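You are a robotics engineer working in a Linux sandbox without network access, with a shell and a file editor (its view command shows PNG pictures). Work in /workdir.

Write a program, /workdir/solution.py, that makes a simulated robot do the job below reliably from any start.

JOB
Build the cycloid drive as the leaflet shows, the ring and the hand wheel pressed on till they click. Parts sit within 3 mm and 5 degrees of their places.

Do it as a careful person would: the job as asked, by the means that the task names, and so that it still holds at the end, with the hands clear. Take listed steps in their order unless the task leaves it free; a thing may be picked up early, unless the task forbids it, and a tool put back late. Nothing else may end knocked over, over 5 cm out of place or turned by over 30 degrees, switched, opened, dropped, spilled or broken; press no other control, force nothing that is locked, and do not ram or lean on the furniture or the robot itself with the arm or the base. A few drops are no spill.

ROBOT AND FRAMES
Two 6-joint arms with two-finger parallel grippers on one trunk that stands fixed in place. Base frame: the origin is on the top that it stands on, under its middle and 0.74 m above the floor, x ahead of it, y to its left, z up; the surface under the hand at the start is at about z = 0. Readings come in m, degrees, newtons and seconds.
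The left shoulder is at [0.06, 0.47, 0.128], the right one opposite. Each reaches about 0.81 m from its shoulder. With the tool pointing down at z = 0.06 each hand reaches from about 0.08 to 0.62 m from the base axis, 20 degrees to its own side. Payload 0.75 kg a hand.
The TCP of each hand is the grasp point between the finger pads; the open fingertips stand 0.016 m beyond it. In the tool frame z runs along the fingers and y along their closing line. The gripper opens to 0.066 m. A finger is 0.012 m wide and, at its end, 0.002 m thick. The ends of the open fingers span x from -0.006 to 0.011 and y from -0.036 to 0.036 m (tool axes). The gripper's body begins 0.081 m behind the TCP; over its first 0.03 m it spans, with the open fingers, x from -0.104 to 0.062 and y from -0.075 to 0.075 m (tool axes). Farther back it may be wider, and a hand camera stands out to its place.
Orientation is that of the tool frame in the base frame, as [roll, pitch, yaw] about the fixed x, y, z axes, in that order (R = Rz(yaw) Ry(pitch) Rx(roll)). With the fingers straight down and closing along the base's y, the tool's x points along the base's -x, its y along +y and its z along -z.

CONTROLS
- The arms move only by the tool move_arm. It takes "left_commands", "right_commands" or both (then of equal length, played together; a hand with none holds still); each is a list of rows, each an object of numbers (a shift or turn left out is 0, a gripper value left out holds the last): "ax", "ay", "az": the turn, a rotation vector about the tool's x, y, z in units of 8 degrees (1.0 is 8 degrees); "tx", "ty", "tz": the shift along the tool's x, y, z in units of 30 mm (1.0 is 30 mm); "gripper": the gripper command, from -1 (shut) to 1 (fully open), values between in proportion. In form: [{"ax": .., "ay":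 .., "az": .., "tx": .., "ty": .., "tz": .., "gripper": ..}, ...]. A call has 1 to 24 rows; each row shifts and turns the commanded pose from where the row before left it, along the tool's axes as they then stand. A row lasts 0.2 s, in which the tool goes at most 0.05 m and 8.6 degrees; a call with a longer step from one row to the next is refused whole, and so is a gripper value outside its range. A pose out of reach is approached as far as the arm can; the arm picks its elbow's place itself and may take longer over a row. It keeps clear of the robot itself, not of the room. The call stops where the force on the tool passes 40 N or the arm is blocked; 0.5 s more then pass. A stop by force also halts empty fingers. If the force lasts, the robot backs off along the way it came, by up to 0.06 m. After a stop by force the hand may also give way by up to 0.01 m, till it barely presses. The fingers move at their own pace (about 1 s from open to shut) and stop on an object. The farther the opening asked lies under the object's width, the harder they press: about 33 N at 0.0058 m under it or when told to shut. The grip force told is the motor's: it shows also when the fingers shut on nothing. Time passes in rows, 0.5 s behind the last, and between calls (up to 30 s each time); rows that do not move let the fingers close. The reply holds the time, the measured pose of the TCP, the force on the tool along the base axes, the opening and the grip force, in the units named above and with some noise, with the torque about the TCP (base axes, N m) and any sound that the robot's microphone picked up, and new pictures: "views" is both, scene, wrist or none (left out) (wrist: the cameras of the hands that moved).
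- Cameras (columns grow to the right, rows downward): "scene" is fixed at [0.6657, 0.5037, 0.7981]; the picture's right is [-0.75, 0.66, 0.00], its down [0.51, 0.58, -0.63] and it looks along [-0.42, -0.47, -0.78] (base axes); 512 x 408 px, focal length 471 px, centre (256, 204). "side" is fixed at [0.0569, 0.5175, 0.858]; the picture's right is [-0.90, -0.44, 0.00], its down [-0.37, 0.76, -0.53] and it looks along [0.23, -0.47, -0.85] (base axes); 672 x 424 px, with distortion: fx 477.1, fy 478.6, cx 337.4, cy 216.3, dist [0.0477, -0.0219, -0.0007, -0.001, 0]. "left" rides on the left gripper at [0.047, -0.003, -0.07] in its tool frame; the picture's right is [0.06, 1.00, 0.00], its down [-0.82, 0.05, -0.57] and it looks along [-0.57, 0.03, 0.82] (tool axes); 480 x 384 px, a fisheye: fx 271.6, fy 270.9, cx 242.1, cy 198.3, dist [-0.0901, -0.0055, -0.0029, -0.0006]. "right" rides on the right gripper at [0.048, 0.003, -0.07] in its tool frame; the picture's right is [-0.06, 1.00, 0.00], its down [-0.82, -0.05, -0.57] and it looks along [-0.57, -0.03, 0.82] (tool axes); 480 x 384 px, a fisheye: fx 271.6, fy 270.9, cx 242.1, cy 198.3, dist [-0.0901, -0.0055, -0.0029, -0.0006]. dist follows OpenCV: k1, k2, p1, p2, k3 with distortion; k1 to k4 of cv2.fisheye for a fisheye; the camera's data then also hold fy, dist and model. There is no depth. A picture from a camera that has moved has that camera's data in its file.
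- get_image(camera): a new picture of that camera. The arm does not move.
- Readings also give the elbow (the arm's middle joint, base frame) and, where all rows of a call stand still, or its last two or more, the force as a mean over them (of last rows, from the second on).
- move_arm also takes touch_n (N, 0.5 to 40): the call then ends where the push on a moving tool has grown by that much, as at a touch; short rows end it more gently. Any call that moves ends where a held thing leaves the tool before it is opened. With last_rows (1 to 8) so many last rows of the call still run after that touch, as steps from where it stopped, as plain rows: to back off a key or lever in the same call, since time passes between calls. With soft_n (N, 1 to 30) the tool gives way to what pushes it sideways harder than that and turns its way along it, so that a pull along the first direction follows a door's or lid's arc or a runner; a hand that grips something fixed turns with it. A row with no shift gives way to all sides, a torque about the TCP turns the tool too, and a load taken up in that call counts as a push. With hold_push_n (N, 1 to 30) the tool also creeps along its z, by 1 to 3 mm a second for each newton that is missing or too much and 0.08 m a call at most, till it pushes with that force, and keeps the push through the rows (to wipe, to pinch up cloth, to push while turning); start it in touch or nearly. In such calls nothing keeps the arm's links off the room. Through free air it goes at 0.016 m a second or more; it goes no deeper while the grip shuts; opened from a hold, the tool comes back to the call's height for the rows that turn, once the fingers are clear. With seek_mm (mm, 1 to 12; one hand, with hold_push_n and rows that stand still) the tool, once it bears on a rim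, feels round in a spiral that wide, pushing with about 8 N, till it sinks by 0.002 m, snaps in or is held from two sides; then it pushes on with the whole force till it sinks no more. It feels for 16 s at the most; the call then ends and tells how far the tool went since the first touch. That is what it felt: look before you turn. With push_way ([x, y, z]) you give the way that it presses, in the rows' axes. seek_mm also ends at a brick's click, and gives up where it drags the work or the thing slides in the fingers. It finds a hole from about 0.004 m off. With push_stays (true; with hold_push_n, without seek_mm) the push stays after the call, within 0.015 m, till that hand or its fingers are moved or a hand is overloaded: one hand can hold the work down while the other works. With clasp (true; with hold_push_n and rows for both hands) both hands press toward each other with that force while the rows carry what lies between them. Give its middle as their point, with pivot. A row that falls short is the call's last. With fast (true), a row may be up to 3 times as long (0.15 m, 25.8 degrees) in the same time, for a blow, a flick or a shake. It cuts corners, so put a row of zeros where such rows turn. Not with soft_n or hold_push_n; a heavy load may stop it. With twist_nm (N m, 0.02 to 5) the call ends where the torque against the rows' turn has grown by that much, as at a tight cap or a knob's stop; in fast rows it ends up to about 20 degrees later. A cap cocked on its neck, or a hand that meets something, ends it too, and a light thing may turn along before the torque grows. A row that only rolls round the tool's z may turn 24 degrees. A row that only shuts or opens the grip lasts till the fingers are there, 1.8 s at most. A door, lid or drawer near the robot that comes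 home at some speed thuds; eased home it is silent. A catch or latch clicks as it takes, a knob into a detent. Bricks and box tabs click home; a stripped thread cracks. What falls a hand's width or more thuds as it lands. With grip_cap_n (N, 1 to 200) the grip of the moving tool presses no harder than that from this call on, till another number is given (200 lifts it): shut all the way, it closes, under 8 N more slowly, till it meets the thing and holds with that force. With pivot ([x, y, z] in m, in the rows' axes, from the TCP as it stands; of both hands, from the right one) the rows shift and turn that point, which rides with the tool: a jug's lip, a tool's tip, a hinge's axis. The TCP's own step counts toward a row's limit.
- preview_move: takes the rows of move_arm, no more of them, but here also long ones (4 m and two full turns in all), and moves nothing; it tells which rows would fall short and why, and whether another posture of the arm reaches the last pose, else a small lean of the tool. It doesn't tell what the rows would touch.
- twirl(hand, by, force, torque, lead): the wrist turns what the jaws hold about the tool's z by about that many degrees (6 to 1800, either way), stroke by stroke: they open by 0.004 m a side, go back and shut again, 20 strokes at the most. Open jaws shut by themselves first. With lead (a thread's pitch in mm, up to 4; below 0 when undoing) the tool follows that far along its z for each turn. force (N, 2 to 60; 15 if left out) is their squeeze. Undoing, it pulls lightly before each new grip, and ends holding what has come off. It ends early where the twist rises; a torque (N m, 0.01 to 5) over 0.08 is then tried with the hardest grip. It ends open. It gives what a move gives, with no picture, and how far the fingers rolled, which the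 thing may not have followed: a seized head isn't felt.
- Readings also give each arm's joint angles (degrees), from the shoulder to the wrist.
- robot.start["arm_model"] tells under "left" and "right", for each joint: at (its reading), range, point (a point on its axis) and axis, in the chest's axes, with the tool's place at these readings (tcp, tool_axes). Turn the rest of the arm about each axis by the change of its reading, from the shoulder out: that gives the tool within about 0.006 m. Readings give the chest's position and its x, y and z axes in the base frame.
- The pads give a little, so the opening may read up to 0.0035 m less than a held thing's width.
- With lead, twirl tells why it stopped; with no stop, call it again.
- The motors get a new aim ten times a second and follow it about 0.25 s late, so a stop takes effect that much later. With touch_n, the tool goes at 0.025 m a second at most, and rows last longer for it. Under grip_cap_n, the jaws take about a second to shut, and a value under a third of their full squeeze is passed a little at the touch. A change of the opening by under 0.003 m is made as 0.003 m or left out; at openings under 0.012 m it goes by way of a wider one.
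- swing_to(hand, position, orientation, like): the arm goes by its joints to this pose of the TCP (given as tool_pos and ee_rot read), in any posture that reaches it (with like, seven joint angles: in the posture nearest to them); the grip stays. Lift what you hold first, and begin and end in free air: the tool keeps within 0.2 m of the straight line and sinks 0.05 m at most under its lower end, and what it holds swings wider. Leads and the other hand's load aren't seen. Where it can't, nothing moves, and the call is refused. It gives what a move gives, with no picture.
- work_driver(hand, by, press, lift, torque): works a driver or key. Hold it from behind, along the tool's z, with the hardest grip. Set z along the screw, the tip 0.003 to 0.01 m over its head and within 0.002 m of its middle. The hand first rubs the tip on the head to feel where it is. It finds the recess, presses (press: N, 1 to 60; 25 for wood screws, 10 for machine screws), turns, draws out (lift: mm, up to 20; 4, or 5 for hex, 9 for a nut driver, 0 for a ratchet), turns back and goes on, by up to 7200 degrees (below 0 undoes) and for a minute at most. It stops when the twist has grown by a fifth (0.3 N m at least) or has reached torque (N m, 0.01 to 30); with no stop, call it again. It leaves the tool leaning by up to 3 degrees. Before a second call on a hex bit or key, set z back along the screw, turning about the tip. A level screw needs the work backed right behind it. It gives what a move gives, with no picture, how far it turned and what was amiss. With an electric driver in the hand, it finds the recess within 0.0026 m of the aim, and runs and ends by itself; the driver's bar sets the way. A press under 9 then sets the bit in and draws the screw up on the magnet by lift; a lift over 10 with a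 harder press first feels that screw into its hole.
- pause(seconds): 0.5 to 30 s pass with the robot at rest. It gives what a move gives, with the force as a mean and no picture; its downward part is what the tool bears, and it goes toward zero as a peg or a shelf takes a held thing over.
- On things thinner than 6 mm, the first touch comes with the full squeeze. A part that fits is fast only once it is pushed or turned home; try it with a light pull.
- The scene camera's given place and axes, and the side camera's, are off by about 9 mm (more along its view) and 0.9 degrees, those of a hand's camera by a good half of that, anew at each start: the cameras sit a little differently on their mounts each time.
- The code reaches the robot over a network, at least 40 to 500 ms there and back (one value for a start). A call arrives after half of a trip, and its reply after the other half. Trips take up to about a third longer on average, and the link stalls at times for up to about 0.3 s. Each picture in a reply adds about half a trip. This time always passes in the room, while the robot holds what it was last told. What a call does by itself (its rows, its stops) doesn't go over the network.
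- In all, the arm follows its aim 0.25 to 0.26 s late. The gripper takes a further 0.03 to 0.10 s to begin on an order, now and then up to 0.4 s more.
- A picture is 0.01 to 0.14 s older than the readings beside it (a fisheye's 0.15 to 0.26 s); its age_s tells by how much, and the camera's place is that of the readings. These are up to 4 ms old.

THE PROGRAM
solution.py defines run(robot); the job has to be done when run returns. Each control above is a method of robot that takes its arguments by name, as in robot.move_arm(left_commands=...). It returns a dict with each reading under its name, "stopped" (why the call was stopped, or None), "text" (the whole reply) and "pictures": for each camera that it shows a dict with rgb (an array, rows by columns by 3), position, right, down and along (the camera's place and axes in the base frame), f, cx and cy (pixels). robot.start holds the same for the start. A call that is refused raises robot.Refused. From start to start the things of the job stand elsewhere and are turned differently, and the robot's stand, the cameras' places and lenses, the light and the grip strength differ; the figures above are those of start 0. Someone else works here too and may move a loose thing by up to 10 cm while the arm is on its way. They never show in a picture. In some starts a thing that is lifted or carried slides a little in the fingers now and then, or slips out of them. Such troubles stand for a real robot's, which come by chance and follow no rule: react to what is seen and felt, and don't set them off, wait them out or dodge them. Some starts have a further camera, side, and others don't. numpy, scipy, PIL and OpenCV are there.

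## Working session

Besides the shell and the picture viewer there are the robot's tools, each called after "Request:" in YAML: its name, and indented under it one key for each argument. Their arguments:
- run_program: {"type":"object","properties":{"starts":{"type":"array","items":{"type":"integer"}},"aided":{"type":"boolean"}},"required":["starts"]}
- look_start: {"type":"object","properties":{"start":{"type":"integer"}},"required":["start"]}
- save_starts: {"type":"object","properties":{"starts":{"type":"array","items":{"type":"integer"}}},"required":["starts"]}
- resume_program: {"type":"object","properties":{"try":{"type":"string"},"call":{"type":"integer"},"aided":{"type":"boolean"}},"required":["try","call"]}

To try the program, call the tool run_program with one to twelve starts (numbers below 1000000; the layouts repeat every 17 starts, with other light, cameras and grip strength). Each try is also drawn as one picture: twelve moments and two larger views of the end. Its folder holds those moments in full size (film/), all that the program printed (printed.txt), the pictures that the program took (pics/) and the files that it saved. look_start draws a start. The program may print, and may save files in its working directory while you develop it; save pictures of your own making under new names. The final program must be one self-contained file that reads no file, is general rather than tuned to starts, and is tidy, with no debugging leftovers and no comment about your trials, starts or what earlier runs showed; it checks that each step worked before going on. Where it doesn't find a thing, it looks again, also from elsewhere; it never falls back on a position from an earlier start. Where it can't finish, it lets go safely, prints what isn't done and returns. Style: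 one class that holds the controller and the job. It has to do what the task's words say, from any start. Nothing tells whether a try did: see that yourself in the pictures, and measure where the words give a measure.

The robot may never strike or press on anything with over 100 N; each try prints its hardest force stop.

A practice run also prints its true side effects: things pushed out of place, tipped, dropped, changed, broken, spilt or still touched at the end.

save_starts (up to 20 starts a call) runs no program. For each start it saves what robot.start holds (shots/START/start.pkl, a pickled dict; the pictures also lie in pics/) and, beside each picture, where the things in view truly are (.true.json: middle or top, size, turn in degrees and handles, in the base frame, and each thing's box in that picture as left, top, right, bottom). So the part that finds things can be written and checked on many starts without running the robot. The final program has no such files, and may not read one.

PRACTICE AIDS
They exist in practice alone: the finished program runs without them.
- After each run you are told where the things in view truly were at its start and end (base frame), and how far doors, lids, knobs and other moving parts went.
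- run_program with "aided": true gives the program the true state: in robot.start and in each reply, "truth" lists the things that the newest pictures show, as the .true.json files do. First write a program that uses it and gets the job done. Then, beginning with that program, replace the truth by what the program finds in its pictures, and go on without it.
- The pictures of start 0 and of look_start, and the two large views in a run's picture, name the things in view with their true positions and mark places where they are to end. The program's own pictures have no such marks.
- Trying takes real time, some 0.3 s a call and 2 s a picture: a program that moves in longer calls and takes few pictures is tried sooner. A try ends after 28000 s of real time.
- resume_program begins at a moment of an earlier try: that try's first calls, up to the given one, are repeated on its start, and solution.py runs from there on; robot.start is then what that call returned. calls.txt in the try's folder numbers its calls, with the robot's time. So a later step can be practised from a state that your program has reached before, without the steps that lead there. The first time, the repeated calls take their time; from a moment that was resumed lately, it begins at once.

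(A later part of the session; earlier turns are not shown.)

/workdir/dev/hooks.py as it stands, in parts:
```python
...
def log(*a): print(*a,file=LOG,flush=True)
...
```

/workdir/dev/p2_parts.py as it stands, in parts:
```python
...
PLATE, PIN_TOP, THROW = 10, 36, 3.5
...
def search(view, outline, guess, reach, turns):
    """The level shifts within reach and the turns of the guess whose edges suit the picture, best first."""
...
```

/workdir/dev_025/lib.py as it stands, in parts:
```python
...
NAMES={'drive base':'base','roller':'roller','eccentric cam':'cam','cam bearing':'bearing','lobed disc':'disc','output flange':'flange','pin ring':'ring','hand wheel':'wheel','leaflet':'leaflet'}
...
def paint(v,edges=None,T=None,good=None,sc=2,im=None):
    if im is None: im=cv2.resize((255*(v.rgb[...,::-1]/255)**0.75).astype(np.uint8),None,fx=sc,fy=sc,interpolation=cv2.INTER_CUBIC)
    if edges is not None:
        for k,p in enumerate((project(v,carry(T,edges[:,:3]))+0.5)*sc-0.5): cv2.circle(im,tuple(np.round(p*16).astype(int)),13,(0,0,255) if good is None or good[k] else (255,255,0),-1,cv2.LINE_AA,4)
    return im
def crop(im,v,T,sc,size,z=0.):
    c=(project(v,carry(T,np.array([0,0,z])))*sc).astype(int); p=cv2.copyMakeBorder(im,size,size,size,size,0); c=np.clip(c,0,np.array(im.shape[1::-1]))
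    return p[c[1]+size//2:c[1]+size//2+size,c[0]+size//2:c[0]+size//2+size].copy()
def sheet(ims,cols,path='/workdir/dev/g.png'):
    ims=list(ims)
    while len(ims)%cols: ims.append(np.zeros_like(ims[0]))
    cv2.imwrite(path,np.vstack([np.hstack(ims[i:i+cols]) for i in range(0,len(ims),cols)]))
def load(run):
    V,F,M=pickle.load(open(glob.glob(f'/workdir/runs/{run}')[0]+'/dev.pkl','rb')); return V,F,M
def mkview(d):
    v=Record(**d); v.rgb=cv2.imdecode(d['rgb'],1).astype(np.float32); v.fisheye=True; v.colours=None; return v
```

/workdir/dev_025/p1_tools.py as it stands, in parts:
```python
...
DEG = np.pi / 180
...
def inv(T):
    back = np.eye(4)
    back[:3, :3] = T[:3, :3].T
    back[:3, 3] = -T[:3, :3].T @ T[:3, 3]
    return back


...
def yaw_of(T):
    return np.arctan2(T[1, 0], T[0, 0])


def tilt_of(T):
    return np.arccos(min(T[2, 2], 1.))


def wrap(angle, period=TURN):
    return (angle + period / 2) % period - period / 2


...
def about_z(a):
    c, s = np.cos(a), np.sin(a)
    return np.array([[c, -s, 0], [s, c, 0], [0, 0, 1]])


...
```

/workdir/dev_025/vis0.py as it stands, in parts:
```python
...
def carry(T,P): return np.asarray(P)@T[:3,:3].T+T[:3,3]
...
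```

Request:
run_program:
  starts: [165,169,175,176,177,178,179,180,181,182,183,184]
  aided: true

```text
start 165: the program ran to its end; ended at 1562 s after 835 calls; force stops 0; side effects: none; picture: runs/035_start165/film.png
truly, at the start (base frame, m): drive base middle [0.344, -0.035, 0.018], turned 85.0 degrees; roller middle [0.141, 0.082, 0.009], turned 147.0 degrees; roller middle [0.04, 0.215, 0.009], turned -73.0 degrees; roller middle [0.213, 0.064, 0.009], turned 4.0 degrees; roller middle [0.146, 0.045, 0.009], turned 177.0 degrees; roller middle [0.203, 0.013, 0.009], turned 155.0 degrees; roller middle [0.102, 0.319, 0.009], turned 16.0 degrees; roller middle [0.32, 0.089, 0.009], turned -146.0 degrees; eccentric cam middle [0.241, -0.014, 0.021], turned -74.0 degrees; cam bearing middle [0.233, -0.357, 0.005], turned -119.0 degrees; lobed disc middle [0.307, -0.188, 0.014], turned -90.0 degrees; output flange middle [0.324, -0.311, 0.014], turned 45.0 degrees; pin ring middle [0.267, 0.212, 0.012], turned -77.0 degrees; hand wheel middle [0.15, -0.128, 0.009], turned 177.0 degrees; disc rest middle [0.307, -0.188, 0.005], turned -90.0 degrees; leaflet middle [0.539, 0.005, 0.133], turned -90.0 degrees
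truly, at the end (base frame, m): drive base middle [0.344, -0.035, 0.018], turned 85.0 degrees; roller middle [0.361, -0.078, 0.019], turned 114.0 degrees; roller middle [0.311, -0.004, 0.019], turned -77.0 degrees; roller middle [0.3, -0.042, 0.019], turned 11.0 degrees; roller middle [0.321, -0.074, 0.019], turned 151.0 degrees; roller middle [0.387, -0.049, 0.019], turned 172.0 degrees; roller middle [0.382, -0.01, 0.019], turned -175.0 degrees; roller middle [0.348, 0.01, 0.019], turned 150.0 degrees; eccentric cam middle [0.344, -0.032, 0.031], turned 85.0 degrees; cam bearing middle [0.345, -0.032, 0.015], turned -64.0 degrees; lobed disc middle [0.345, -0.032, 0.015], turned -94.0 degrees; output flange middle [0.351, -0.036, 0.025], turned 85.0 degrees; pin ring middle [0.344, -0.035, 0.031], turned 34.0 degrees; hand wheel middle [0.344, -0.035, 0.049], turned 131.0 degrees; ring rest middle [0.267, 0.212, 0.005], turned -77.0 degrees; disc rest middle [0.308, -0.186, 0.005], turned -90.0 degrees
Trying again: the disc is not at its seat.
Trying again: the disc is not held as it should be.
The drive is built.
calls 835 t 1561.5 real 1546 cpu 95

start 169: the program ran to its end; ended at 1309 s after 741 calls; force stops 0; side effects: none; picture: runs/035_start169/film.png
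truly, at the start (base frame, m): drive base middle [0.37, 0.055, 0.018], turned -106.0 degrees; roller middle [0.366, 0.159, 0.009], turned 151.0 degrees; roller middle [0.244, -0.001, 0.009], turned -116.0 degrees; roller middle [0.159, 0.292, 0.009], turned 69.0 degrees; roller middle [0.295, 0.225, 0.009], turned -98.0 degrees; roller middle [0.254, 0.316, 0.009], turned 132.0 degrees; roller middle [0.134, 0.22, 0.009], turned 30.0 degrees; roller middle [0.101, 0.075, 0.009], turned -103.0 degrees; eccentric cam middle [0.289, -0.128, 0.021], turned 29.0 degrees; cam bearing middle [0.258, 0.153, 0.005], turned -14.0 degrees; lobed disc middle [0.387, -0.105, 0.014], turned -67.0 degrees; output flange middle [0.246, -0.265, 0.014], turned -2.0 degrees; pin ring middle [0.396, 0.261, 0.012], turned -94.0 degrees; hand wheel middle [0.209, -0.194, 0.009], turned 130.0 degrees; ring rest middle [0.396, 0.261, 0.005], turned -94.0 degrees; disc rest middle [0.387, -0.105, 0.005], turned -67.0 degrees
truly, at the end (base frame, m): drive base middle [0.37, 0.055, 0.018], turned -106.0 degrees; roller middle [0.396, 0.018, 0.019], turned 177.0 degrees; roller middle [0.362, 0.1, 0.019], turned -51.0 degrees; roller middle [0.415, 0.053, 0.019], turned -54.0 degrees; roller middle [0.4, 0.089, 0.019], turned -102.0 degrees; roller middle [0.33, 0.077, 0.019], turned 106.0 degrees; roller middle [0.328, 0.038, 0.019], turned 40.0 degrees; roller middle [0.358, 0.011, 0.019], turned -50.0 degrees; eccentric cam middle [0.369, 0.052, 0.031], turned -108.0 degrees; cam bearing middle [0.369, 0.052, 0.015], turned -6.0 degrees; lobed disc middle [0.369, 0.052, 0.015], turned -46.0 degrees; output flange middle [0.363, 0.057, 0.025], turned -106.0 degrees; pin ring middle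 [0.37, 0.055, 0.031], turned -106.0 degrees; hand wheel middle [0.37, 0.055, 0.049], turned -16.0 degrees; ring rest middle [0.396, 0.261, 0.005], turned -94.0 degrees; disc rest middle [0.389, -0.104, 0.005], turned -66.0 degrees
The drive is built.
calls 741 t 1308.7 real 1455 cpu 74

start 175: the program ran to its end; ended at 1659 s after 879 calls; force stops 0; side effects: none; picture: runs/035_start175/film.png
truly, at the start (base frame, m): drive base middle [0.223, 0.058, 0.018], turned 86.0 degrees; roller middle [0.329, 0.066, 0.009], turned 170.0 degrees; roller middle [0.16, 0.206, 0.009], turned -66.0 degrees; roller middle [0.058, 0.06, 0.009], turned -34.0 degrees; roller middle [0.205, 0.231, 0.009], turned -78.0 degrees; roller middle [0.1, 0.025, 0.009], turned -68.0 degrees; roller middle [0.367, 0.098, 0.009], turned 84.0 degrees; roller middle [0.215, -0.043, 0.009], turned 95.0 degrees; eccentric cam middle [0.022, -0.104, 0.021], turned 168.0 degrees; cam bearing middle [0.359, -0.206, 0.005], turned 79.0 degrees; lobed disc middle [0.31, -0.092, 0.014], turned -122.0 degrees; output flange middle [0.142, -0.084, 0.014], turned 127.0 degrees; pin ring middle [0.316, 0.203, 0.012], turned -94.0 degrees; hand wheel middle [0.217, -0.178, 0.009], turned -102.0 degrees; disc rest middle [0.31, -0.092, 0.005], turned -122.0 degrees; leaflet middle [0.526, 0.038, 0.133], turned -90.0 degrees
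truly, at the end (base frame, m): drive base middle [0.223, 0.058, 0.018], turned 86.0 degrees; roller middle [0.266, 0.045, 0.019], turned 143.0 degrees; roller middle [0.189, 0.089, 0.019], turned -67.0 degrees; roller middle [0.178, 0.051, 0.019], turned -90.0 degrees; roller middle [0.226, 0.103, 0.019], turned -94.0 degrees; roller middle [0.24, 0.016, 0.019], turned -82.0 degrees; roller middle [0.26, 0.084, 0.019], turned 72.0 degrees; roller middle [0.201, 0.019, 0.019], turned 98.0 degrees; eccentric cam middle [0.223, 0.061, 0.031], turned 86.0 degrees; cam bearing middle [0.223, 0.062, 0.015], turned 107.0 degrees; lobed disc middle [0.223, 0.061, 0.015], turned -31.0 degrees; output flange middle [0.23, 0.058, 0.025], turned 88.0 degrees; pin ring middle [0.223, 0.058, 0.031], turned -119.0 degrees; hand wheel middle [0.223, 0.058, 0.049], turned -138.0 degrees; ring rest middle [0.315, 0.205, 0.005], turned -94.0 degrees; sample spool middle [0.09, 0.755, 0.026], turned 0.0 degrees
Trying again: the left arm was stopped: stopped in row 8 (left hand): the held thing left the tool; the commanded pose is now the measured one.
The drive is built.
calls 879 t 1658.9 real 1710 cpu 92

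start 176: the program ran to its end; ended at 2022 s after 1114 calls; force stops 0; side effects: none; picture: runs/035_start176/film.png
truly, at the start (base frame, m): drive base middle [0.242, 0.017, 0.018], turned -170.0 degrees; roller middle [0.35, 0.308, 0.009], turned 133.0 degrees; roller middle [0.396, 0.268, 0.009], turned 162.0 degrees; roller middle [0.063, 0.1, 0.009], turned 73.0 degrees; roller middle [0.4, -0.051, 0.009], turned -110.0 degrees; roller middle [0.124, -0.067, 0.009], turned 73.0 degrees; roller middle [0.433, -0.119, 0.009], turned 22.0 degrees; roller middle [0.244, 0.135, 0.009], turned 73.0 degrees; eccentric cam middle [0.153, -0.365, 0.021], turned -102.0 degrees; cam bearing middle [0.351, -0.062, 0.005], turned -59.0 degrees; lobed disc middle [0.21, -0.223, 0.014], turned -79.0 degrees; output flange middle [0.343, -0.373, 0.014], turned 48.0 degrees; pin ring middle [0.398, 0.138, 0.012], turned -93.0 degrees; hand wheel middle [0.229, -0.132, 0.009], turned -134.0 degrees; ring rest middle [0.398, 0.138, 0.005], turned -93.0 degrees; disc rest middle [0.21, -0.223, 0.005], turned -79.0 degrees
truly, at the end (base frame, m): drive base middle [0.242, 0.017, 0.018], turned -170.0 degrees; roller middle [0.22, -0.022, 0.019], turned 111.0 degrees; roller middle [0.286, 0.005, 0.019], turned 131.0 degrees; roller middle [0.279, 0.043, 0.019], turned 102.0 degrees; roller middle [0.197, 0.01, 0.019], turned -95.0 degrees; roller middle [0.259, -0.025, 0.019], turned 120.0 degrees; roller middle [0.245, 0.063, 0.019], turned 29.0 degrees; roller middle [0.209, 0.048, 0.019], turned 48.0 degrees; eccentric cam middle [0.238, 0.017, 0.031], turned -173.0 degrees; cam bearing middle [0.239, 0.017, 0.015], turned -42.0 degrees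; lobed disc middle [0.239, 0.017, 0.015], turned -53.0 degrees; output flange middle [0.248, 0.015, 0.025], turned 69.0 degrees; pin ring middle [0.242, 0.017, 0.031], turned -119.0 degrees; hand wheel middle [0.242, 0.017, 0.049], turned -171.0 degrees; disc rest middle [0.21, -0.222, 0.005], turned -79.0 degrees; spool cradle middle [0.14, 0.705, -0.042], turned 0.0 degrees
Trying again: the wheel does not go on.
Trying again: the wheel does not go on.
The drive is built.
calls 1114 t 2022.2 real 2122 cpu 96

start 177: the program ran to its end; ended at 1293 s after 747 calls; force stops 0; side effects: none; picture: runs/035_start177/film.png
truly, at the start (base frame, m): drive base middle [0.291, 0.091, 0.018], turned -77.0 degrees; roller middle [0.324, 0.378, 0.009], turned -138.0 degrees; roller middle [0.271, 0.212, 0.009], turned 27.0 degrees; roller middle [0.411, 0.034, 0.009], turned -37.0 degrees; roller middle [0.114, 0.024, 0.009], turned -24.0 degrees; roller middle [0.405, 0.142, 0.009], turned 4.0 degrees; roller middle [0.135, 0.108, 0.009], turned 100.0 degrees; roller middle [0.231, 0.211, 0.009], turned -5.0 degrees; eccentric cam middle [0.209, -0.281, 0.021], turned 95.0 degrees; cam bearing middle [0.341, -0.29, 0.005], turned -145.0 degrees; lobed disc middle [0.198, -0.075, 0.014], turned -101.0 degrees; output flange middle [0.164, -0.177, 0.014], turned 80.0 degrees; pin ring middle [0.416, 0.251, 0.012], turned -89.0 degrees; hand wheel middle [0.363, -0.186, 0.009], turned 126.0 degrees; disc rest middle [0.198, -0.075, 0.005], turned -101.0 degrees; leaflet middle [0.591, -0.005, 0.133], turned -89.0 degrees
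truly, at the end (base frame, m): drive base middle [0.291, 0.091, 0.018], turned -77.0 degrees; roller middle [0.332, 0.071, 0.019], turned -171.0 degrees; roller middle [0.3, 0.135, 0.019], turned 19.0 degrees; roller middle [0.245, 0.09, 0.019], turned -77.0 degrees; roller middle [0.263, 0.055, 0.019], turned -2.0 degrees; roller middle [0.301, 0.046, 0.019], turned -15.0 degrees; roller middle [0.262, 0.126, 0.019], turned 123.0 degrees; roller middle [0.331, 0.111, 0.019], turned 1.0 degrees; eccentric cam middle [0.292, 0.087, 0.031], turned -77.0 degrees; cam bearing middle [0.292, 0.087, 0.015], turned -2.0 degrees; lobed disc middle [0.291, 0.087, 0.015], turned -75.0 degrees; output flange middle [0.284, 0.089, 0.025], turned -76.0 degrees; pin ring middle [0.291, 0.091, 0.031], turned -77.0 degrees; hand wheel middle [0.291, 0.091, 0.049], turned -165.0 degrees; ring rest middle [0.416, 0.251, 0.005], turned -89.0 degrees
The drive is built.
calls 747 t 1293.3 real 1429 cpu 76

start 178: the program ran to its end; ended at 1843 s after 1049 calls; force stops 0; side effects: none; picture: runs/035_start178/film.png
truly, at the start (base frame, m): drive base middle [0.201, 0.106, 0.018], turned 176.0 degrees; roller middle [0.156, 0.003, 0.009], turned -52.0 degrees; roller middle [0.307, 0.162, 0.009], turned -140.0 degrees; roller middle [0.344, 0.039, 0.009], turned 45.0 degrees; roller middle [0.144, 0.286, 0.009], turned 105.0 degrees; roller middle [0.261, -0.009, 0.009], turned -177.0 degrees; roller middle [0.061, 0.05, 0.009], turned -55.0 degrees; roller middle [0.188, 0.344, 0.009], turned 5.0 degrees; eccentric cam middle [0.183, -0.252, 0.021], turned -59.0 degrees; cam bearing middle [0.338, -0.028, 0.005], turned 113.0 degrees; lobed disc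 middle [0.256, -0.16, 0.014], turned -90.0 degrees; output flange middle [0.026, -0.109, 0.014], turned -126.0 degrees; pin ring middle [0.27, 0.251, 0.012], turned -80.0 degrees; hand wheel middle [0.172, -0.126, 0.009], turned 84.0 degrees; leaflet middle [0.49, -0.016, 0.133], turned -90.0 degrees; disc rest middle [0.256, -0.16, 0.005], turned -90.0 degrees
truly, at the end (base frame, m): drive base middle [0.201, 0.106, 0.018], turned 176.0 degrees; roller middle [0.208, 0.061, 0.019], turned 3.0 degrees; roller middle [0.241, 0.084, 0.019], turned -154.0 degrees; roller middle [0.244, 0.123, 0.019], turned 41.0 degrees; roller middle [0.171, 0.073, 0.019], turned 103.0 degrees; roller middle [0.176, 0.144, 0.019], turned 165.0 degrees; roller middle [0.215, 0.149, 0.019], turned -20.0 degrees; roller middle [0.157, 0.109, 0.019], turned -29.0 degrees; eccentric cam middle [0.198, 0.107, 0.031], turned 176.0 degrees; cam bearing middle [0.198, 0.107, 0.015], turned 95.0 degrees; lobed disc middle [0.198, 0.107, 0.015], turned 57.0 degrees; output flange middle [0.202, 0.113, 0.025], turned 176.0 degrees; pin ring middle [0.201, 0.106, 0.031], turned -81.0 degrees; hand wheel middle [0.201, 0.106, 0.049], turned -5.0 degrees; ring rest middle [0.27, 0.251, 0.005], turned -80.0 degrees; disc rest middle [0.255, -0.161, 0.005], turned -90.0 degrees
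Trying again: the wheel does not go on.
Trying again: the wheel does not go on.
The drive is built.
calls 1049 t 1843.3 real 2060 cpu 89

start 179: the program ran to its end; ended at 1439 s after 808 calls; force stops 0; side effects: none; picture: runs/035_start179/film.png
truly, at the start (base frame, m): drive base middle [0.198, -0.041, 0.018], turned -81.0 degrees; roller middle [0.234, 0.187, 0.009], turned 123.0 degrees; roller middle [0.305, 0.185, 0.009], turned -145.0 degrees; roller middle [0.336, -0.042, 0.009], turned -103.0 degrees; roller middle [0.397, 0.268, 0.009], turned -56.0 degrees; roller middle [0.363, 0.036, 0.009], turned -137.0 degrees; roller middle [0.408, -0.176, 0.009], turned 139.0 degrees; roller middle [0.403, -0.04, 0.009], turned 115.0 degrees; eccentric cam middle [0.203, -0.292, 0.021], turned 123.0 degrees; cam bearing middle [0.349, -0.156, 0.005], turned 41.0 degrees; lobed disc middle [0.312, -0.257, 0.014], turned -60.0 degrees; output flange middle [0.152, -0.189, 0.014], turned 159.0 degrees; pin ring middle [0.465, 0.163, 0.012], turned -104.0 degrees; hand wheel middle [0.25, -0.439, 0.009], turned 156.0 degrees; disc rest middle [0.312, -0.257, 0.005], turned -60.0 degrees; ring rest middle [0.465, 0.163, 0.005], turned -104.0 degrees
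truly, at the end (base frame, m): drive base middle [0.198, -0.041, 0.018], turned -81.0 degrees; roller middle [0.24, -0.024, 0.019], turned 121.0 degrees; roller middle [0.211, 0.003, 0.019], turned -166.0 degrees; roller middle [0.238, -0.063, 0.019], turned -92.0 degrees; roller middle [0.172, -0.004, 0.019], turned -159.0 degrees; roller middle [0.167, -0.074, 0.019], turned -173.0 degrees; roller middle [0.205, -0.086, 0.019], turned 133.0 degrees; eccentric cam middle [0.199, -0.045, 0.031], turned -81.0 degrees; cam bearing middle [0.199, -0.044, 0.015], turned 58.0 degrees; lobed disc middle [0.198, -0.044, 0.015], turned -20.0 degrees; output flange middle [0.2, -0.035, 0.025], turned 161.0 degrees; pin ring middle [0.198, -0.041, 0.031], turned -132.0 degrees; hand wheel middle [0.198, -0.041, 0.049], turned -127.0 degrees; disc rest middle [0.312, -0.257, 0.005], turned -60.0 degrees; sample spool middle [0.14, 0.705, 0.026], turned 0.0 degrees; spool cradle middle [0.14, 0.705, -0.042], turned 0.0 degrees
Trying again: the right arm was stopped: stopped in row 6 (right hand): the held thing left the tool; the commanded pose is now the measured one.
The drive is built.
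calls 808 t 1439.2 real 1569 cpu 94

start 180: the program ran to its end; ended at 1742 s after 768 calls; force stops 0; side effects: none; picture: runs/035_start180/film.png
truly, at the start (base frame, m): drive base middle [0.347, 0.024, 0.018], turned 88.0 degrees; roller middle [0.054, 0.237, 0.009], turned -1.0 degrees; roller middle [0.279, -0.122, 0.009], turned -20.0 degrees; roller middle [0.248, 0.289, 0.009], turned 91.0 degrees; roller middle [0.244, 0.157, 0.009], turned 92.0 degrees; roller middle [0.106, 0.022, 0.009], turned 12.0 degrees; roller middle [0.2, 0.068, 0.009], turned -60.0 degrees; roller middle [0.151, 0.371, 0.009], turned 172.0 degrees; eccentric cam middle [0.103, -0.213, 0.021], turned 7.0 degrees; cam bearing middle [0.158, -0.023, 0.005], turned -47.0 degrees; lobed disc middle [0.204, -0.14, 0.014], turned -104.0 degrees; output flange middle [0.383, -0.167, 0.014], turned 124.0 degrees; pin ring middle [0.34, 0.175, 0.012], turned -92.0 degrees; hand wheel middle [0.195, -0.26, 0.009], turned 113.0 degrees; disc rest middle [0.204, -0.14, 0.005], turned -104.0 degrees; leaflet middle [0.54, -0.016, 0.133], turned -89.0 degrees
truly, at the end (base frame, m): drive base middle [0.347, 0.024, 0.018], turned 88.0 degrees; roller middle [0.349, 0.07, 0.019], turned 8.0 degrees; roller middle [0.325, -0.016, 0.019], turned 31.0 degrees; roller middle [0.312, 0.054, 0.019], turned 88.0 degrees; roller middle [0.383, 0.051, 0.019], turned 76.0 degrees; roller middle [0.365, -0.017, 0.019], turned -83.0 degrees; roller middle [0.302, 0.016, 0.019], turned -46.0 degrees; roller middle [0.39, 0.012, 0.019], turned 7.0 degrees; eccentric cam middle [0.346, 0.028, 0.031], turned 93.0 degrees; cam bearing middle [0.346, 0.028, 0.015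], turned -31.0 degrees; lobed disc middle [0.347, 0.028, 0.015], turned -30.0 degrees; output flange middle [0.343, 0.03, 0.025], turned -149.0 degrees; pin ring middle [0.347, 0.024, 0.031], turned -67.0 degrees; hand wheel middle [0.346, 0.024, 0.049], turned 40.0 degrees; ring rest middle [0.34, 0.175, 0.005], turned -92.0 degrees; sample spool middle [0.09, 0.755, 0.026], turned 0.0 degrees
The drive is built.
calls 768 t 1741.9 real 1777 cpu 76

start 181: the program ran to its end; ended at 1855 s after 958 calls; force stops 0; side effects: none; picture: runs/035_start181/film.png
truly, at the start (base frame, m): drive base middle [0.329, -0.084, 0.018], turned -78.0 degrees; roller middle [0.155, 0.186, 0.009], turned -29.0 degrees; roller middle [0.268, 0.049, 0.009], turned -45.0 degrees; roller middle [0.356, 0.28, 0.009], turned 148.0 degrees; roller middle [0.165, -0.003, 0.009], turned 53.0 degrees; roller middle [0.277, 0.153, 0.009], turned -156.0 degrees; roller middle [0.123, 0.044, 0.009], turned -100.0 degrees; roller middle [0.285, 0.1, 0.009], turned 178.0 degrees; eccentric cam middle [0.166, 0.06, 0.021], turned -29.0 degrees; cam bearing middle [0.162, -0.146, 0.005], turned -17.0 degrees; lobed disc middle [0.259, -0.244, 0.014], turned -68.0 degrees; output flange middle [0.072, -0.197, 0.014], turned -124.0 degrees; pin ring middle [0.38, 0.146, 0.012], turned -113.0 degrees; hand wheel middle [0.12, -0.283, 0.009], turned 104.0 degrees; ring rest middle [0.38, 0.146, 0.005], turned -113.0 degrees; leaflet middle [0.575, -0.103, 0.133], turned -93.0 degrees
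truly, at the end (base frame, m): drive base middle [0.329, -0.084, 0.018], turned -78.0 degrees; roller middle [0.284, -0.083, 0.019], turned 38.0 degrees; roller middle [0.3, -0.119, 0.019], turned -51.0 degrees; roller middle [0.37, -0.065, 0.019], turned -141.0 degrees; roller middle [0.34, -0.04, 0.019], turned 48.0 degrees; roller middle [0.37, -0.104, 0.019], turned 150.0 degrees; roller middle [0.302, -0.048, 0.019], turned -115.0 degrees; roller middle [0.339, -0.128, 0.019], turned 162.0 degrees; eccentric cam middle [0.33, -0.087, 0.031], turned -74.0 degrees; cam bearing middle [0.33, -0.087, 0.015], turned -26.0 degrees; lobed disc middle [0.33, -0.087, 0.015], turned -76.0 degrees; output flange middle [0.331, -0.078, 0.025], turned 161.0 degrees; pin ring middle [0.329, -0.084, 0.031], turned -130.0 degrees; hand wheel middle [0.329, -0.084, 0.049], turned 147.0 degrees; disc rest middle [0.261, -0.241, 0.005], turned -68.0 degrees; sample spool middle [0.14, 0.705, 0.026], turned 0.0 degrees
Trying again: the wheel does not go on.
The drive is built.
calls 958 t 1854.4 real 1931 cpu 86

start 182: the program ran to its end; ended at 1352 s after 734 calls; force stops 0; side effects: none; picture: runs/035_start182/film.png
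truly, at the start (base frame, m): drive base middle [0.344, -0.035, 0.018], turned 85.0 degrees; roller middle [0.141, 0.082, 0.009], turned 147.0 degrees; roller middle [0.04, 0.215, 0.009], turned -73.0 degrees; roller middle [0.213, 0.064, 0.009], turned 4.0 degrees; roller middle [0.146, 0.045, 0.009], turned 177.0 degrees; roller middle [0.203, 0.013, 0.009], turned 155.0 degrees; roller middle [0.102, 0.319, 0.009], turned 16.0 degrees; roller middle [0.32, 0.089, 0.009], turned -146.0 degrees; eccentric cam middle [0.241, -0.014, 0.021], turned -74.0 degrees; cam bearing middle [0.233, -0.357, 0.005], turned -119.0 degrees; lobed disc middle [0.307, -0.188, 0.014], turned -90.0 degrees; output flange middle [0.324, -0.311, 0.014], turned 45.0 degrees; pin ring middle [0.267, 0.212, 0.012], turned -77.0 degrees; hand wheel middle [0.15, -0.128, 0.009], turned 177.0 degrees; disc rest middle [0.307, -0.188, 0.005], turned -90.0 degrees; leaflet middle [0.539, 0.005, 0.133], turned -90.0 degrees
truly, at the end (base frame, m): drive base middle [0.344, -0.035, 0.018], turned 85.0 degrees; roller middle [0.361, -0.078, 0.019], turned 132.0 degrees; roller middle [0.311, -0.004, 0.019], turned -65.0 degrees; roller middle [0.3, -0.042, 0.019], turned 11.0 degrees; roller middle [0.321, -0.075, 0.019], turned 164.0 degrees; roller middle [0.387, -0.049, 0.019], turned 173.0 degrees; roller middle [0.382, -0.01, 0.019], turned -85.0 degrees; roller middle [0.348, 0.01, 0.019], turned 167.0 degrees; eccentric cam middle [0.345, -0.032, 0.031], turned 87.0 degrees; cam bearing middle [0.345, -0.032, 0.015], turned -65.0 degrees; lobed disc middle [0.345, -0.032, 0.015], turned -94.0 degrees; output flange middle [0.351, -0.036, 0.025], turned 87.0 degrees; pin ring middle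 [0.344, -0.035, 0.031], turned 34.0 degrees; hand wheel middle [0.345, -0.036, 0.049], turned 173.0 degrees; ring rest middle [0.267, 0.212, 0.005], turned -77.0 degrees; disc rest middle [0.306, -0.188, 0.005], turned -90.0 degrees
The drive is built.
calls 734 t 1351.8 real 1461 cpu 75

start 183: the program ran to its end; ended at 1702 s after 892 calls; force stops 0; side effects: none; picture: runs/035_start183/film.png
truly, at the start (base frame, m): drive base middle [0.323, 0.016, 0.018], turned -95.0 degrees; roller middle [0.127, -0.108, 0.009], turned 23.0 degrees; roller middle [0.01, 0.227, 0.009], turned -40.0 degrees; roller middle [0.154, 0.113, 0.009], turned 90.0 degrees; roller middle [0.149, 0.201, 0.009], turned 134.0 degrees; roller middle [0.227, 0.015, 0.009], turned -155.0 degrees; roller middle [0.102, 0.224, 0.009], turned 52.0 degrees; roller middle [0.193, 0.225, 0.009], turned -147.0 degrees; eccentric cam middle [0.153, -0.289, 0.021], turned -66.0 degrees; cam bearing middle [0.129, -0.235, 0.005], turned -129.0 degrees; lobed disc middle [0.229, -0.259, 0.014], turned -83.0 degrees; output flange middle [0.333, -0.251, 0.014], turned -75.0 degrees; pin ring middle [0.331, 0.173, 0.012], turned -94.0 degrees; hand wheel middle [0.309, -0.14, 0.009], turned 21.0 degrees; leaflet middle [0.535, -0.046, 0.133], turned -89.0 degrees; disc rest middle [0.229, -0.259, 0.005], turned -83.0 degrees
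truly, at the end (base frame, m): drive base middle [0.323, 0.016, 0.018], turned -95.0 degrees; roller middle [0.319, -0.029, 0.019], turned 68.0 degrees; roller middle [0.368, 0.022, 0.019], turned -106.0 degrees; roller middle [0.307, 0.058, 0.019], turned 118.0 degrees; roller middle [0.285, -0.009, 0.019], turned 136.0 degrees; roller middle [0.356, -0.015, 0.019], turned -154.0 degrees; roller middle [0.346, 0.055, 0.019], turned 39.0 degrees; roller middle [0.28, 0.03, 0.019], turned -160.0 degrees; eccentric cam middle [0.323, 0.013, 0.031], turned -95.0 degrees; cam bearing middle [0.323, 0.013, 0.015], turned -84.0 degrees; lobed disc middle [0.322, 0.013, 0.015], turned -154.0 degrees; output flange middle [0.325, 0.01, 0.025], turned 25.0 degrees; pin ring middle [0.323, 0.016, 0.031], turned -95.0 degrees; hand wheel middle [0.323, 0.016, 0.049], turned -8.0 degrees; disc rest middle [0.229, -0.261, 0.005], turned -83.0 degrees; ring rest middle [0.331, 0.173, 0.005], turned -94.0 degrees
Trying again: the wheel does not go on.
The drive is built.
calls 892 t 1701.5 real 1802 cpu 80

start 184: the program ran to its end; ended at 1607 s after 809 calls; force stops 0; side effects: none; picture: runs/035_start184/film.png
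truly, at the start (base frame, m): drive base middle [0.338, -0.019, 0.018], turned 99.0 degrees; roller middle [0.153, -0.123, 0.009], turned -90.0 degrees; roller middle [0.198, 0.016, 0.009], turned 172.0 degrees; roller middle [-0.001, 0.266, 0.009], turned 23.0 degrees; roller middle [0.134, 0.211, 0.009], turned 128.0 degrees; roller middle [0.174, 0.063, 0.009], turned -174.0 degrees; roller middle [0.351, 0.099, 0.009], turned -52.0 degrees; roller middle [0.162, 0.282, 0.009], turned 163.0 degrees; eccentric cam middle [0.296, -0.375, 0.021], turned 60.0 degrees; cam bearing middle [0.393, -0.203, 0.005], turned 177.0 degrees; lobed disc middle [0.293, -0.204, 0.014], turned -90.0 degrees; output flange middle [0.177, -0.059, 0.014], turned -91.0 degrees; pin ring middle [0.263, 0.23, 0.012], turned -120.0 degrees; hand wheel middle [0.141, 0.01, 0.009], turned -76.0 degrees; ring rest middle [0.263, 0.23, 0.005], turned -120.0 degrees; disc rest middle [0.293, -0.204, 0.005], turned -90.0 degrees
truly, at the end (base frame, m): drive base middle [0.338, -0.019, 0.018], turned 99.0 degrees; roller middle [0.325, -0.062, 0.019], turned -75.0 degrees; roller middle [0.383, -0.022, 0.019], turned -52.0 degrees; roller middle [0.369, 0.015, 0.019], turned -38.0 degrees; roller middle [0.299, 0.004, 0.019], turned 141.0 degrees; roller middle [0.364, -0.056, 0.019], turned 155.0 degrees; roller middle [0.331, 0.026, 0.019], turned -53.0 degrees; roller middle [0.296, -0.035, 0.019], turned -109.0 degrees; eccentric cam middle [0.337, -0.015, 0.031], turned 99.0 degrees; cam bearing middle [0.337, -0.015, 0.015], turned -162.0 degrees; lobed disc middle [0.338, -0.015, 0.015], turned -140.0 degrees; output flange middle [0.344, -0.017, 0.025], turned 100.0 degrees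; pin ring middle [0.338, -0.019, 0.031], turned -4.0 degrees; hand wheel middle [0.338, -0.018, 0.049], turned -170.0 degrees; ring rest middle [0.264, 0.231, 0.005], turned -120.0 degrees; disc rest middle [0.293, -0.204, 0.005], turned -90.0 degrees
The drive is built.
calls 809 t 1607.3 real 1700 cpu 76
```

```bash
cd /workdir; cat > dev/endgame.py <<'EOF'
import re,glob,sys,ast,numpy as np
for run in sorted(sum((glob.glob(f'runs/{a}_start*') for a in sys.argv[1:]),[])):
    out=[]; on=False; by=None
    for l in open(run+'/log.txt'):
        m=re.search(r'base TRUE \[[^]]*\] yaw (\S+)',l)
        if m: by=float(m.group(1))
        w=lambda y:'%+d'%((float(y)-by+180)%360-180)
        m=re.search(r'DONE (ring|wheel) .* cam TRUE \[[^]]*\] yaw (\S+)',l)
        if m: on=True; out.append(m.group(1)[0].upper()+w(m.group(2)))
        if not on: continue
        m=re.search(r'\] (TURNED|THROW) (\{.*\})',l)
        if m:
            d=ast.literal_eval(m.group(2))
            if m.group(1)=='TURNED': out.append('%s%+.0f>%s'%(d['kind'][0],d['turns'][-1],d['ys'][0]))
            elif d['throw']:
                a=np.radians(d['ys'][0]); out.append('(%.2f)'%(-np.sin(a)*d['throw'][0]+np.cos(a)*d['throw'][1]))
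            else: out.append('(None)')
        m=re.search(r'PICK wheel (\w).* lean (\S+)',l)
        if m: out.append('P%s%s'%m.groups())
        m=re.search(r'lower wheel.*TRUE \[[^]]*\] yaw (\S+)',l)
        if m: out.append('w'+w(m.group(1)))
        m=re.search(r'INSPECT wheel .* yaw (\S+)',l)
        if m: out.append('i'+m.group(1))
    print(run[5:8]+run[-4:],*out)
EOF
python3 dev/endgame.py 034 035
```

```text
034t165 R-1 c+30>28 (-0.49) c-60>-31 (0.45) c+60>29 (-0.56) c-28>1 Pr0 w+1 i4.4 i4.2 i1.9 i3.4 W+0
034t166 R+2 c+30>32 (-0.44) c-60>-28 (0.60) c+27>-2 c+0>-2 Pr7 w-2 w-3 w-3 w-3 c+30>27 (-0.58) c-60>-33 (0.61) c+33>0 Pl0 w+0 i-0.3 i-0.7 i-0.1 i0.3 W+0
034t167 R+0 c+30>30 (-0.49) c-60>-30 (0.47) c+60>30 (-0.59) c-29>1 Pr0 w+1 i-1.2 i-1.2 i1.4 i-0.8 W+1
034t168 R-2 c+30>27 (-0.41) c-60>-32 (0.39) c+60>28 (-0.48) c-60>-32 (0.60) c+31>-1 Pr0 w-1 i-2.1 i-2.2 i-5.1 i-2.5 w+2>0 i-0.5 i-0.9 W+0
034t169 R-1 c+30>28 (-0.48) c-60>-31 (0.62) c+30>-1 Pr14 w-1 i0.8 i0.9 i1.4 i1.0 W-1
034t170 R+1 c+30>31 (-0.66) c-60>-30 (0.63) c+30>0 Pr0 w+0 w+0 w-1 i-0.0 i1.3 i-0.3 i0.2 W-1
034t171 R-1 c+30>28 (-0.64) c-60>-31 (0.47) c+33>1 c+0>2 Pl0 w+2 w+3 i-1.5 i-1.6 i-1.3 i-0.7 W+3
034t172 R-2 c+30>27 (-0.43) c-60>-32 (0.72) c+30>-1 Pr7 w-2 i-0.5 i-0.3 i-0.5 i-0.3 W-2
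034t173 R-1 c+30>29 (-0.55) c-60>-31 (0.65) c+30>0 Pl7 w+0 i-0.4 i-1.0 i-0.7 i-1.5 W-1
034t174 R-1 c+30>29 (-0.61) c-60>-31 (0.59) c+31>1 Pr0 w+1 w+2 w+4 w+4 c+30>34 (-0.63) c-60>-27 (0.63) c+27>0 Pr0 w+1 w+1 i-1.1 i-0.5 i-0.1 i0.1 W+1
034t205 R+2 c+30>32 (-0.73) c-60>-28 (0.40) c+31>2 c+0>2 Pl0 w+2 w+2 i-0.6 i-0.8 i-1.3 i-0.2 W+2
034t207 R-3 c+30>27 (-0.49) c-60>-33 (0.54) c+32>-1 Pl7 w-1 w-1 i-0.0 i-0.8 i-0.9 i-1.5 W-1
035t165 R+1 c+30>30 (-0.54) c-60>-29 (0.44) c+30>1 Pr0 w+1 i1.2 i0.5 i0.5 i-0.0 W+0
035t169 R-2 c+30>28 (-0.42) c-60>-31 (0.68) c+29>-1 Pr21 w-1 i0.1 i0.2 i0.2 i-0.3 W-2
035t175 R+0 c+30>30 (-0.65) c-60>-30 (0.61) c+30>0 Pr7 w+0 w+0 i1.0 i0.6 i0.6 i1.5 W+0
035t176 R+1 c+30>31 (-0.42) c-60>-28 (0.53) c+60>31 (-0.28) c-60>-28 (0.52) c+28>0 Pr0 w+1 w+2 w+3 w+4 c+30>34 (-0.37) c-60>-26 (0.65) c+60>33 (-0.50) c-34>-1 Pr0 w-1 w-1 w-1 w-1 c+30>29 (-0.14) c-60>-31 (0.67) c+60>28 (-0.47) c-30>-2 Pr0 w-3 w-3 i-1.3 i-1.5 i-0.5 i-0.7 W-3
035t177 R+1 c+30>31 (-0.54) c-60>-30 (0.58) c+29>0 Pr21 w+0 i1.3 i1.5 i1.3 i1.2 W+0
035t178 R+2 c+30>32 (-0.52) c-60>-28 (0.48) c+60>33 (-0.51) c-60>-27 (0.38) c+29>2 Pl14 w+4 w+6 w+7 w+6 c+30>36 (-0.64) c-60>-24 (0.52) c+26>2 Pl0 w+2 w+2 w+2 w+2 c+30>32 (-0.50) c-60>-28 (0.55) c+28>0 Pl0 w+0 w-1 i-1.0 i-1.3 i-1.2 i-0.7 W+0
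035t179 R+4 c+30>34 (-0.66) c-60>-27 (0.68) c+27>0 Pr0 w+0 i-1.4 i-1.3 i-0.8 i-0.7 W+0
035t180 R-2 c+30>27 (-0.69) c-60>-32 (0.50) c+34>2 Pr7 w+2 w+4 i-4.1 i-3.5 i-2.9 i-2.3 W+5
035t181 R+4 c+30>34 (-0.62) c-60>-26 (0.53) c+27>1 Pr7 w-1 w-1 w-1 w-1 c+30>28 (-0.69) c-60>-31 (0.41) c+34>3 c+0>3 Pr0 w+4 i0.5 i0.0 i2.5 i0.0 W+4
035t182 R+2 c+30>32 (-0.57) c-60>-28 (0.62) c+28>0 Pr0 w+0 i-3.7 i-4.1 i-4.8 i-5.2 w+2>2 i-2.1 i-3.2 W+2
035t183 R-2 c+30>27 (-0.56) c-60>-33 (0.50) c+33>0 Pr7 w+0 w-1 w-3 w-3 c+30>27 (-0.53) c-60>-33 (0.60) c+32>0 Pl0 w+0 i-2.9 i-2.5 i-1.9 i-2.4 W+0
035t184 R+0 c+30>29 (-0.39) c-60>-31 (0.28) c+60>29 (-0.43) c-60>-31 (0.44) c+31>0 Pr0 w+0 w+0 i0.1 i0.6 i0.8 i1.0 W+0
```

```bash
cd /workdir && cat > dev/t36.py <<'EOF'
import re,glob,sys,numpy as np
np.set_printoptions(precision=1,suppress=True,linewidth=200)
num=lambda s:np.array([float(x) for x in s.split()])
for kind in ('flange','wheel'):
  for b in sys.argv[1:]:
    first=[];later=[]
    for run in sorted(glob.glob(f'runs/{b}_start*')):
        n=0
        for l in open(run+'/log.txt'):
            if 'PICK' in l: n=0
            if 'SETDOWN' in l: n=-99
            m=re.search(r'lower %s push 5: \[(.*?)\]'%kind,l)
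            if m and n>=0: (later if n else first).append(num(m.group(1))[2]<-3.2); n+=1
    print(kind,b,'first %d/%d later %d/%d'%(sum(first),len(first),sum(later),len(later)))
EOF
python3 dev/t36.py 019 021 022 023 024 033 034 035; for r in 035_start180 035_start176; do grep -n -A26 "PICK wheel" runs/$r/log.txt | grep -E "held|lower w|settle" | cut -c1-190 | head -20 | tail -15; echo; done
```

```text
flange 019 first 4/10 later 4/7
flange 021 first 6/6 later 0/0
flange 022 first 6/12 later 4/4
flange 023 first 6/7 later 33/36
flange 024 first 11/12 later 1/1
flange 033 first 6/8 later 2/4
flange 034 first 10/12 later 2/2
flange 035 first 9/12 later 3/4
wheel 019 first 4/10 later 1/11
wheel 021 first 1/4 later 1/2
wheel 022 first 8/16 later 3/7
wheel 023 first 2/6 later 36/72
wheel 024 first 9/14 later 3/8
wheel 033 first 7/9 later 1/4
wheel 034 first 7/14 later 5/10
wheel 035 first 7/18 later 5/17
417-[698 1592s]   settle True 1 [ 0.14 -0.66  0.3 ] [0.24 0.28 0.27]
419-[699 1593s]   settle True 0 [ 0.18 -0.7   1.19] [0.19 0.06 0.2 ]
421-[703 1603s]   settle True 2 [-0.64 -0.12  0.13] [0.36 0.37 0.22]
423-[706 1607s]   fit#202 held wheel v161 0.60/96 d [ 0.37  0.15 -0.18  0.23 -0.83  0.07] [ 189.8 -261.8   -0.3] yaw -22.1 tilt 0.9 TRUE [ 195. -260.    0.] yaw 113.0 tilt 0
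425-[710 1618s]   fit#203 held wheel v162 0.65/94 d [ 0.31 -0.26 -0.51  0.62  0.52  0.51] [345.1  19.9  60.7] yaw -92.1 tilt 0.7 TRUE [347.  23.  62.] yaw 43.0 tilt 1
427-[712 1622s]   settle True 2 [0.14 0.06 0.61] [ 0.06 -0.26 -0.11]
428-[713 1623s]   fit#205 held wheel v163 0.73/90 d [-0.03 -0.01 -0.18  0.69  0.25  0.37] [344.4  20.1  56.7] yaw -92.6 tilt 1.0 TRUE [346.  23.  58.] yaw 42.0 tilt 1
430-[721 1638s]   settle True 8 [-0.17  0.44 -1.12] [0.21 0.13 0.02]
432-[723 1642s]   lower wheel push 5: [-1.   -0.43 -1.52] F [-1.5, -3.9, -1.2] TRUE [347.  28.  10.] yaw 90.0 tilt 0
433-[726 1648s]   settle True 2 [-0.46 -0.49  1.58] [0.11 0.13 0.01]
434-[727 1650s]   fit#207 held wheel v164 0.74/89 d [-0.03  0.12  0.01  0.44  0.16  0.14] [344.   19.4  58. ] yaw -92.7 tilt 0.4 TRUE [346.  22.  59.] yaw 42.0 tilt 1
436-[730 1656s]   settle True 3 [0.43 0.11 0.24] [ 0.02 -0.15 -0.04]
438-[732 1659s]   lower wheel push 5: [-1.4   0.02 -6.93] F [0.1, -0.8, -1.5] TRUE [346.  27.  10.] yaw 92.0 tilt 3

457-[765 1415s]   settle True 2 [-0.03  0.26 -1.23] [-0.2  -0.   -0.07]
458-[766 1416s]   fit#223 held wheel v181 0.78/88 d [ 0.03 -0.06 -0.05 -1.05 -0.91 -1.05] [237.6  15.9  54.3] yaw 8.1 tilt 1.5 TRUE [241.  16.  54.] yaw -125.0 tilt 2
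460-[771 1423s]   settle True 5 [ 0.48 -0.22  0.79] [ 0.08 -0.35 -0.21]
462-[773 1427s]   lower wheel push 5: [ 0.23 -0.21  0.06] F [-0.7, -1.9, 4.0] TRUE [239.  17.  10.] yaw -169.0 tilt 3
463-[775 1430s]   settle True 1 [ 0.47  0.12 -0.37] [ 0.17 -0.03 -0.09]
464-[776 1431s]   fit#225 held wheel v182 0.83/87 d [ 0.03 -0.05 -0.03 -0.71 -0.35 -0.42] [238.1  15.9  54.9] yaw 8.6 tilt 0.6 TRUE [242.  16.  54.] yaw -124.0 tilt 4
466-[780 1437s]   settle True 4 [ 0.49 -0.03  0.73] [-0.4  -0.34 -0.01]
468-[782 1440s]   lower wheel push 5: [ 0.21 -0.67 -0.31] F [0.6, 0.0, -1.3] TRUE [239.  17.  10.] yaw -168.0 tilt 0
469-[784 1443s]   settle True 1 [ 0.4  -0.37  0.94] [-0.29 -0.17 -0.09]
470-[785 1444s]   fit#227 held wheel v183 0.86/87 d [-0.   -0.04  0.03 -0.28  0.04  0.01] [237.8  15.6  56.4] yaw 9.0 tilt 0.5 TRUE [242.  16.  55.] yaw -123.0 tilt 4
527-[905 1662s]   settle True 1 [-0.18  1.21  0.77] [ 0.09  0.44 -0.06]
529-[908 1666s]   settle True 2 [-0.07  1.13  0.97] [ 0.22  0.31 -0.18]
531-[910 1670s]   settle True 1 [ 0.04 -0.01 -0.58] [0.03 0.27 0.08]
533-[913 1674s]   fit#253 held wheel v206 0.71/96 d [-0.07  0.11 -0.12  0.93  0.23  0.28] [139.9 -39.2  -0.5] yaw -33.7 tilt 1.0 TRUE [145. -40.   0.] yaw -169.0 tilt 0
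535-[917 1682s]   fit#254 held wheel v207 0.70/96 d [ 0.03  0.3  -0.59  0.34 -0.09  0.22] [238.1  17.2  63.2] yaw -35.6 tilt 0.5 TRUE [242.  17.  63.] yaw -171.0 tilt 1
```

```bash
cd /workdir && cat > dev/t37.py <<'EOF'
exec(open('/workdir/dev/lib.py').read())
import os
rows=[]; keep=[]
for run in sorted(glob.glob('runs/02[124]_start*')+glob.glob('runs/03[345]_start*')):
    V,F,M=pickle.load(open(run+'/dev.pkl','rb'))
    for i,f in enumerate(F[:-1]):
        g=F[i+1]
        if f['tag']=='held' and f['name']=='wheel' and g['name']=='base' and g['view']==f['view']:
            v=V[f['view']]; t={NAMES.get(x['name']):x for x in v['truth']}
            if 'wheel' not in t or 'base' not in t: continue
            W,B=v['T']@f['T'],v['T']@g['T']; tool=v['T']@inv(v['mount'])
            est=carry(W,[0,0,0.009])-B[:3,3]; tru=np.array(t['wheel']['centre'])-np.array([*t['base']['centre'][:2],0])
            a=yaw_of(tool); e=about_z(-a)@(est-tru)*1e3
            rows.append([int(run[5:8]),int(run[-3:]),i,*e,tilt_of(W)/DEG,t['wheel']['tilt'],wrap(yaw_of(W)-yaw_of(B)-(t['wheel']['yaw']-t['base']['yaw'])*DEG,45*DEG)/DEG,180-tilt_of(tool)/DEG,f['good'].mean(),W[2,3]*1e3])
            keep.append(dict(run=run,i=i,view=v,fit=f,base=g))
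A=np.array(rows); pickle.dump((A,keep),open('/tmp/wheel.pkl','wb'))
ok=(A[:,7]<2)&(A[:,11]<60)
print(len(A),ok.sum(),'mean',A[ok,3:9].mean(0),'sd',A[ok,3:9].std(0))
for lo,hi in((0,4),(4,10),(10,30)):
    m=ok&(A[:,9]>lo)&(A[:,9]<=hi); print(lo,m.sum(),A[m,3:9].mean(0),A[m,3:9].std(0))
ims=[]
for k in np.random.default_rng(1).choice(np.nonzero(ok)[0],8,replace=False):
    d=keep[k]; v=mkview(d['view']); f=d['fit']; im=paint(v,f['edges'],f['T'],f['good'],sc=2); ims.append(crop(im,v,f['T'],2,400,0.012))
sheet(ims,4)
EOF
python3 dev/t37.py
```

```text
199 87 mean [ 0.006  0.09  -0.176  0.643  0.736  0.223] sd [0.443 0.436 0.514 0.37  0.441 0.774]
0 48 [-0.013  0.098 -0.076  0.653  0.646  0.13 ] [0.439 0.451 0.426 0.398 0.478 0.735]
4 29 [ 0.197  0.009 -0.364  0.641  0.793  0.308] [0.332 0.308 0.576 0.336 0.405 0.769]
10 10 [-0.449  0.288 -0.107  0.6    1.     0.421] [0.382 0.587 0.558 0.315 0.    0.899]
```

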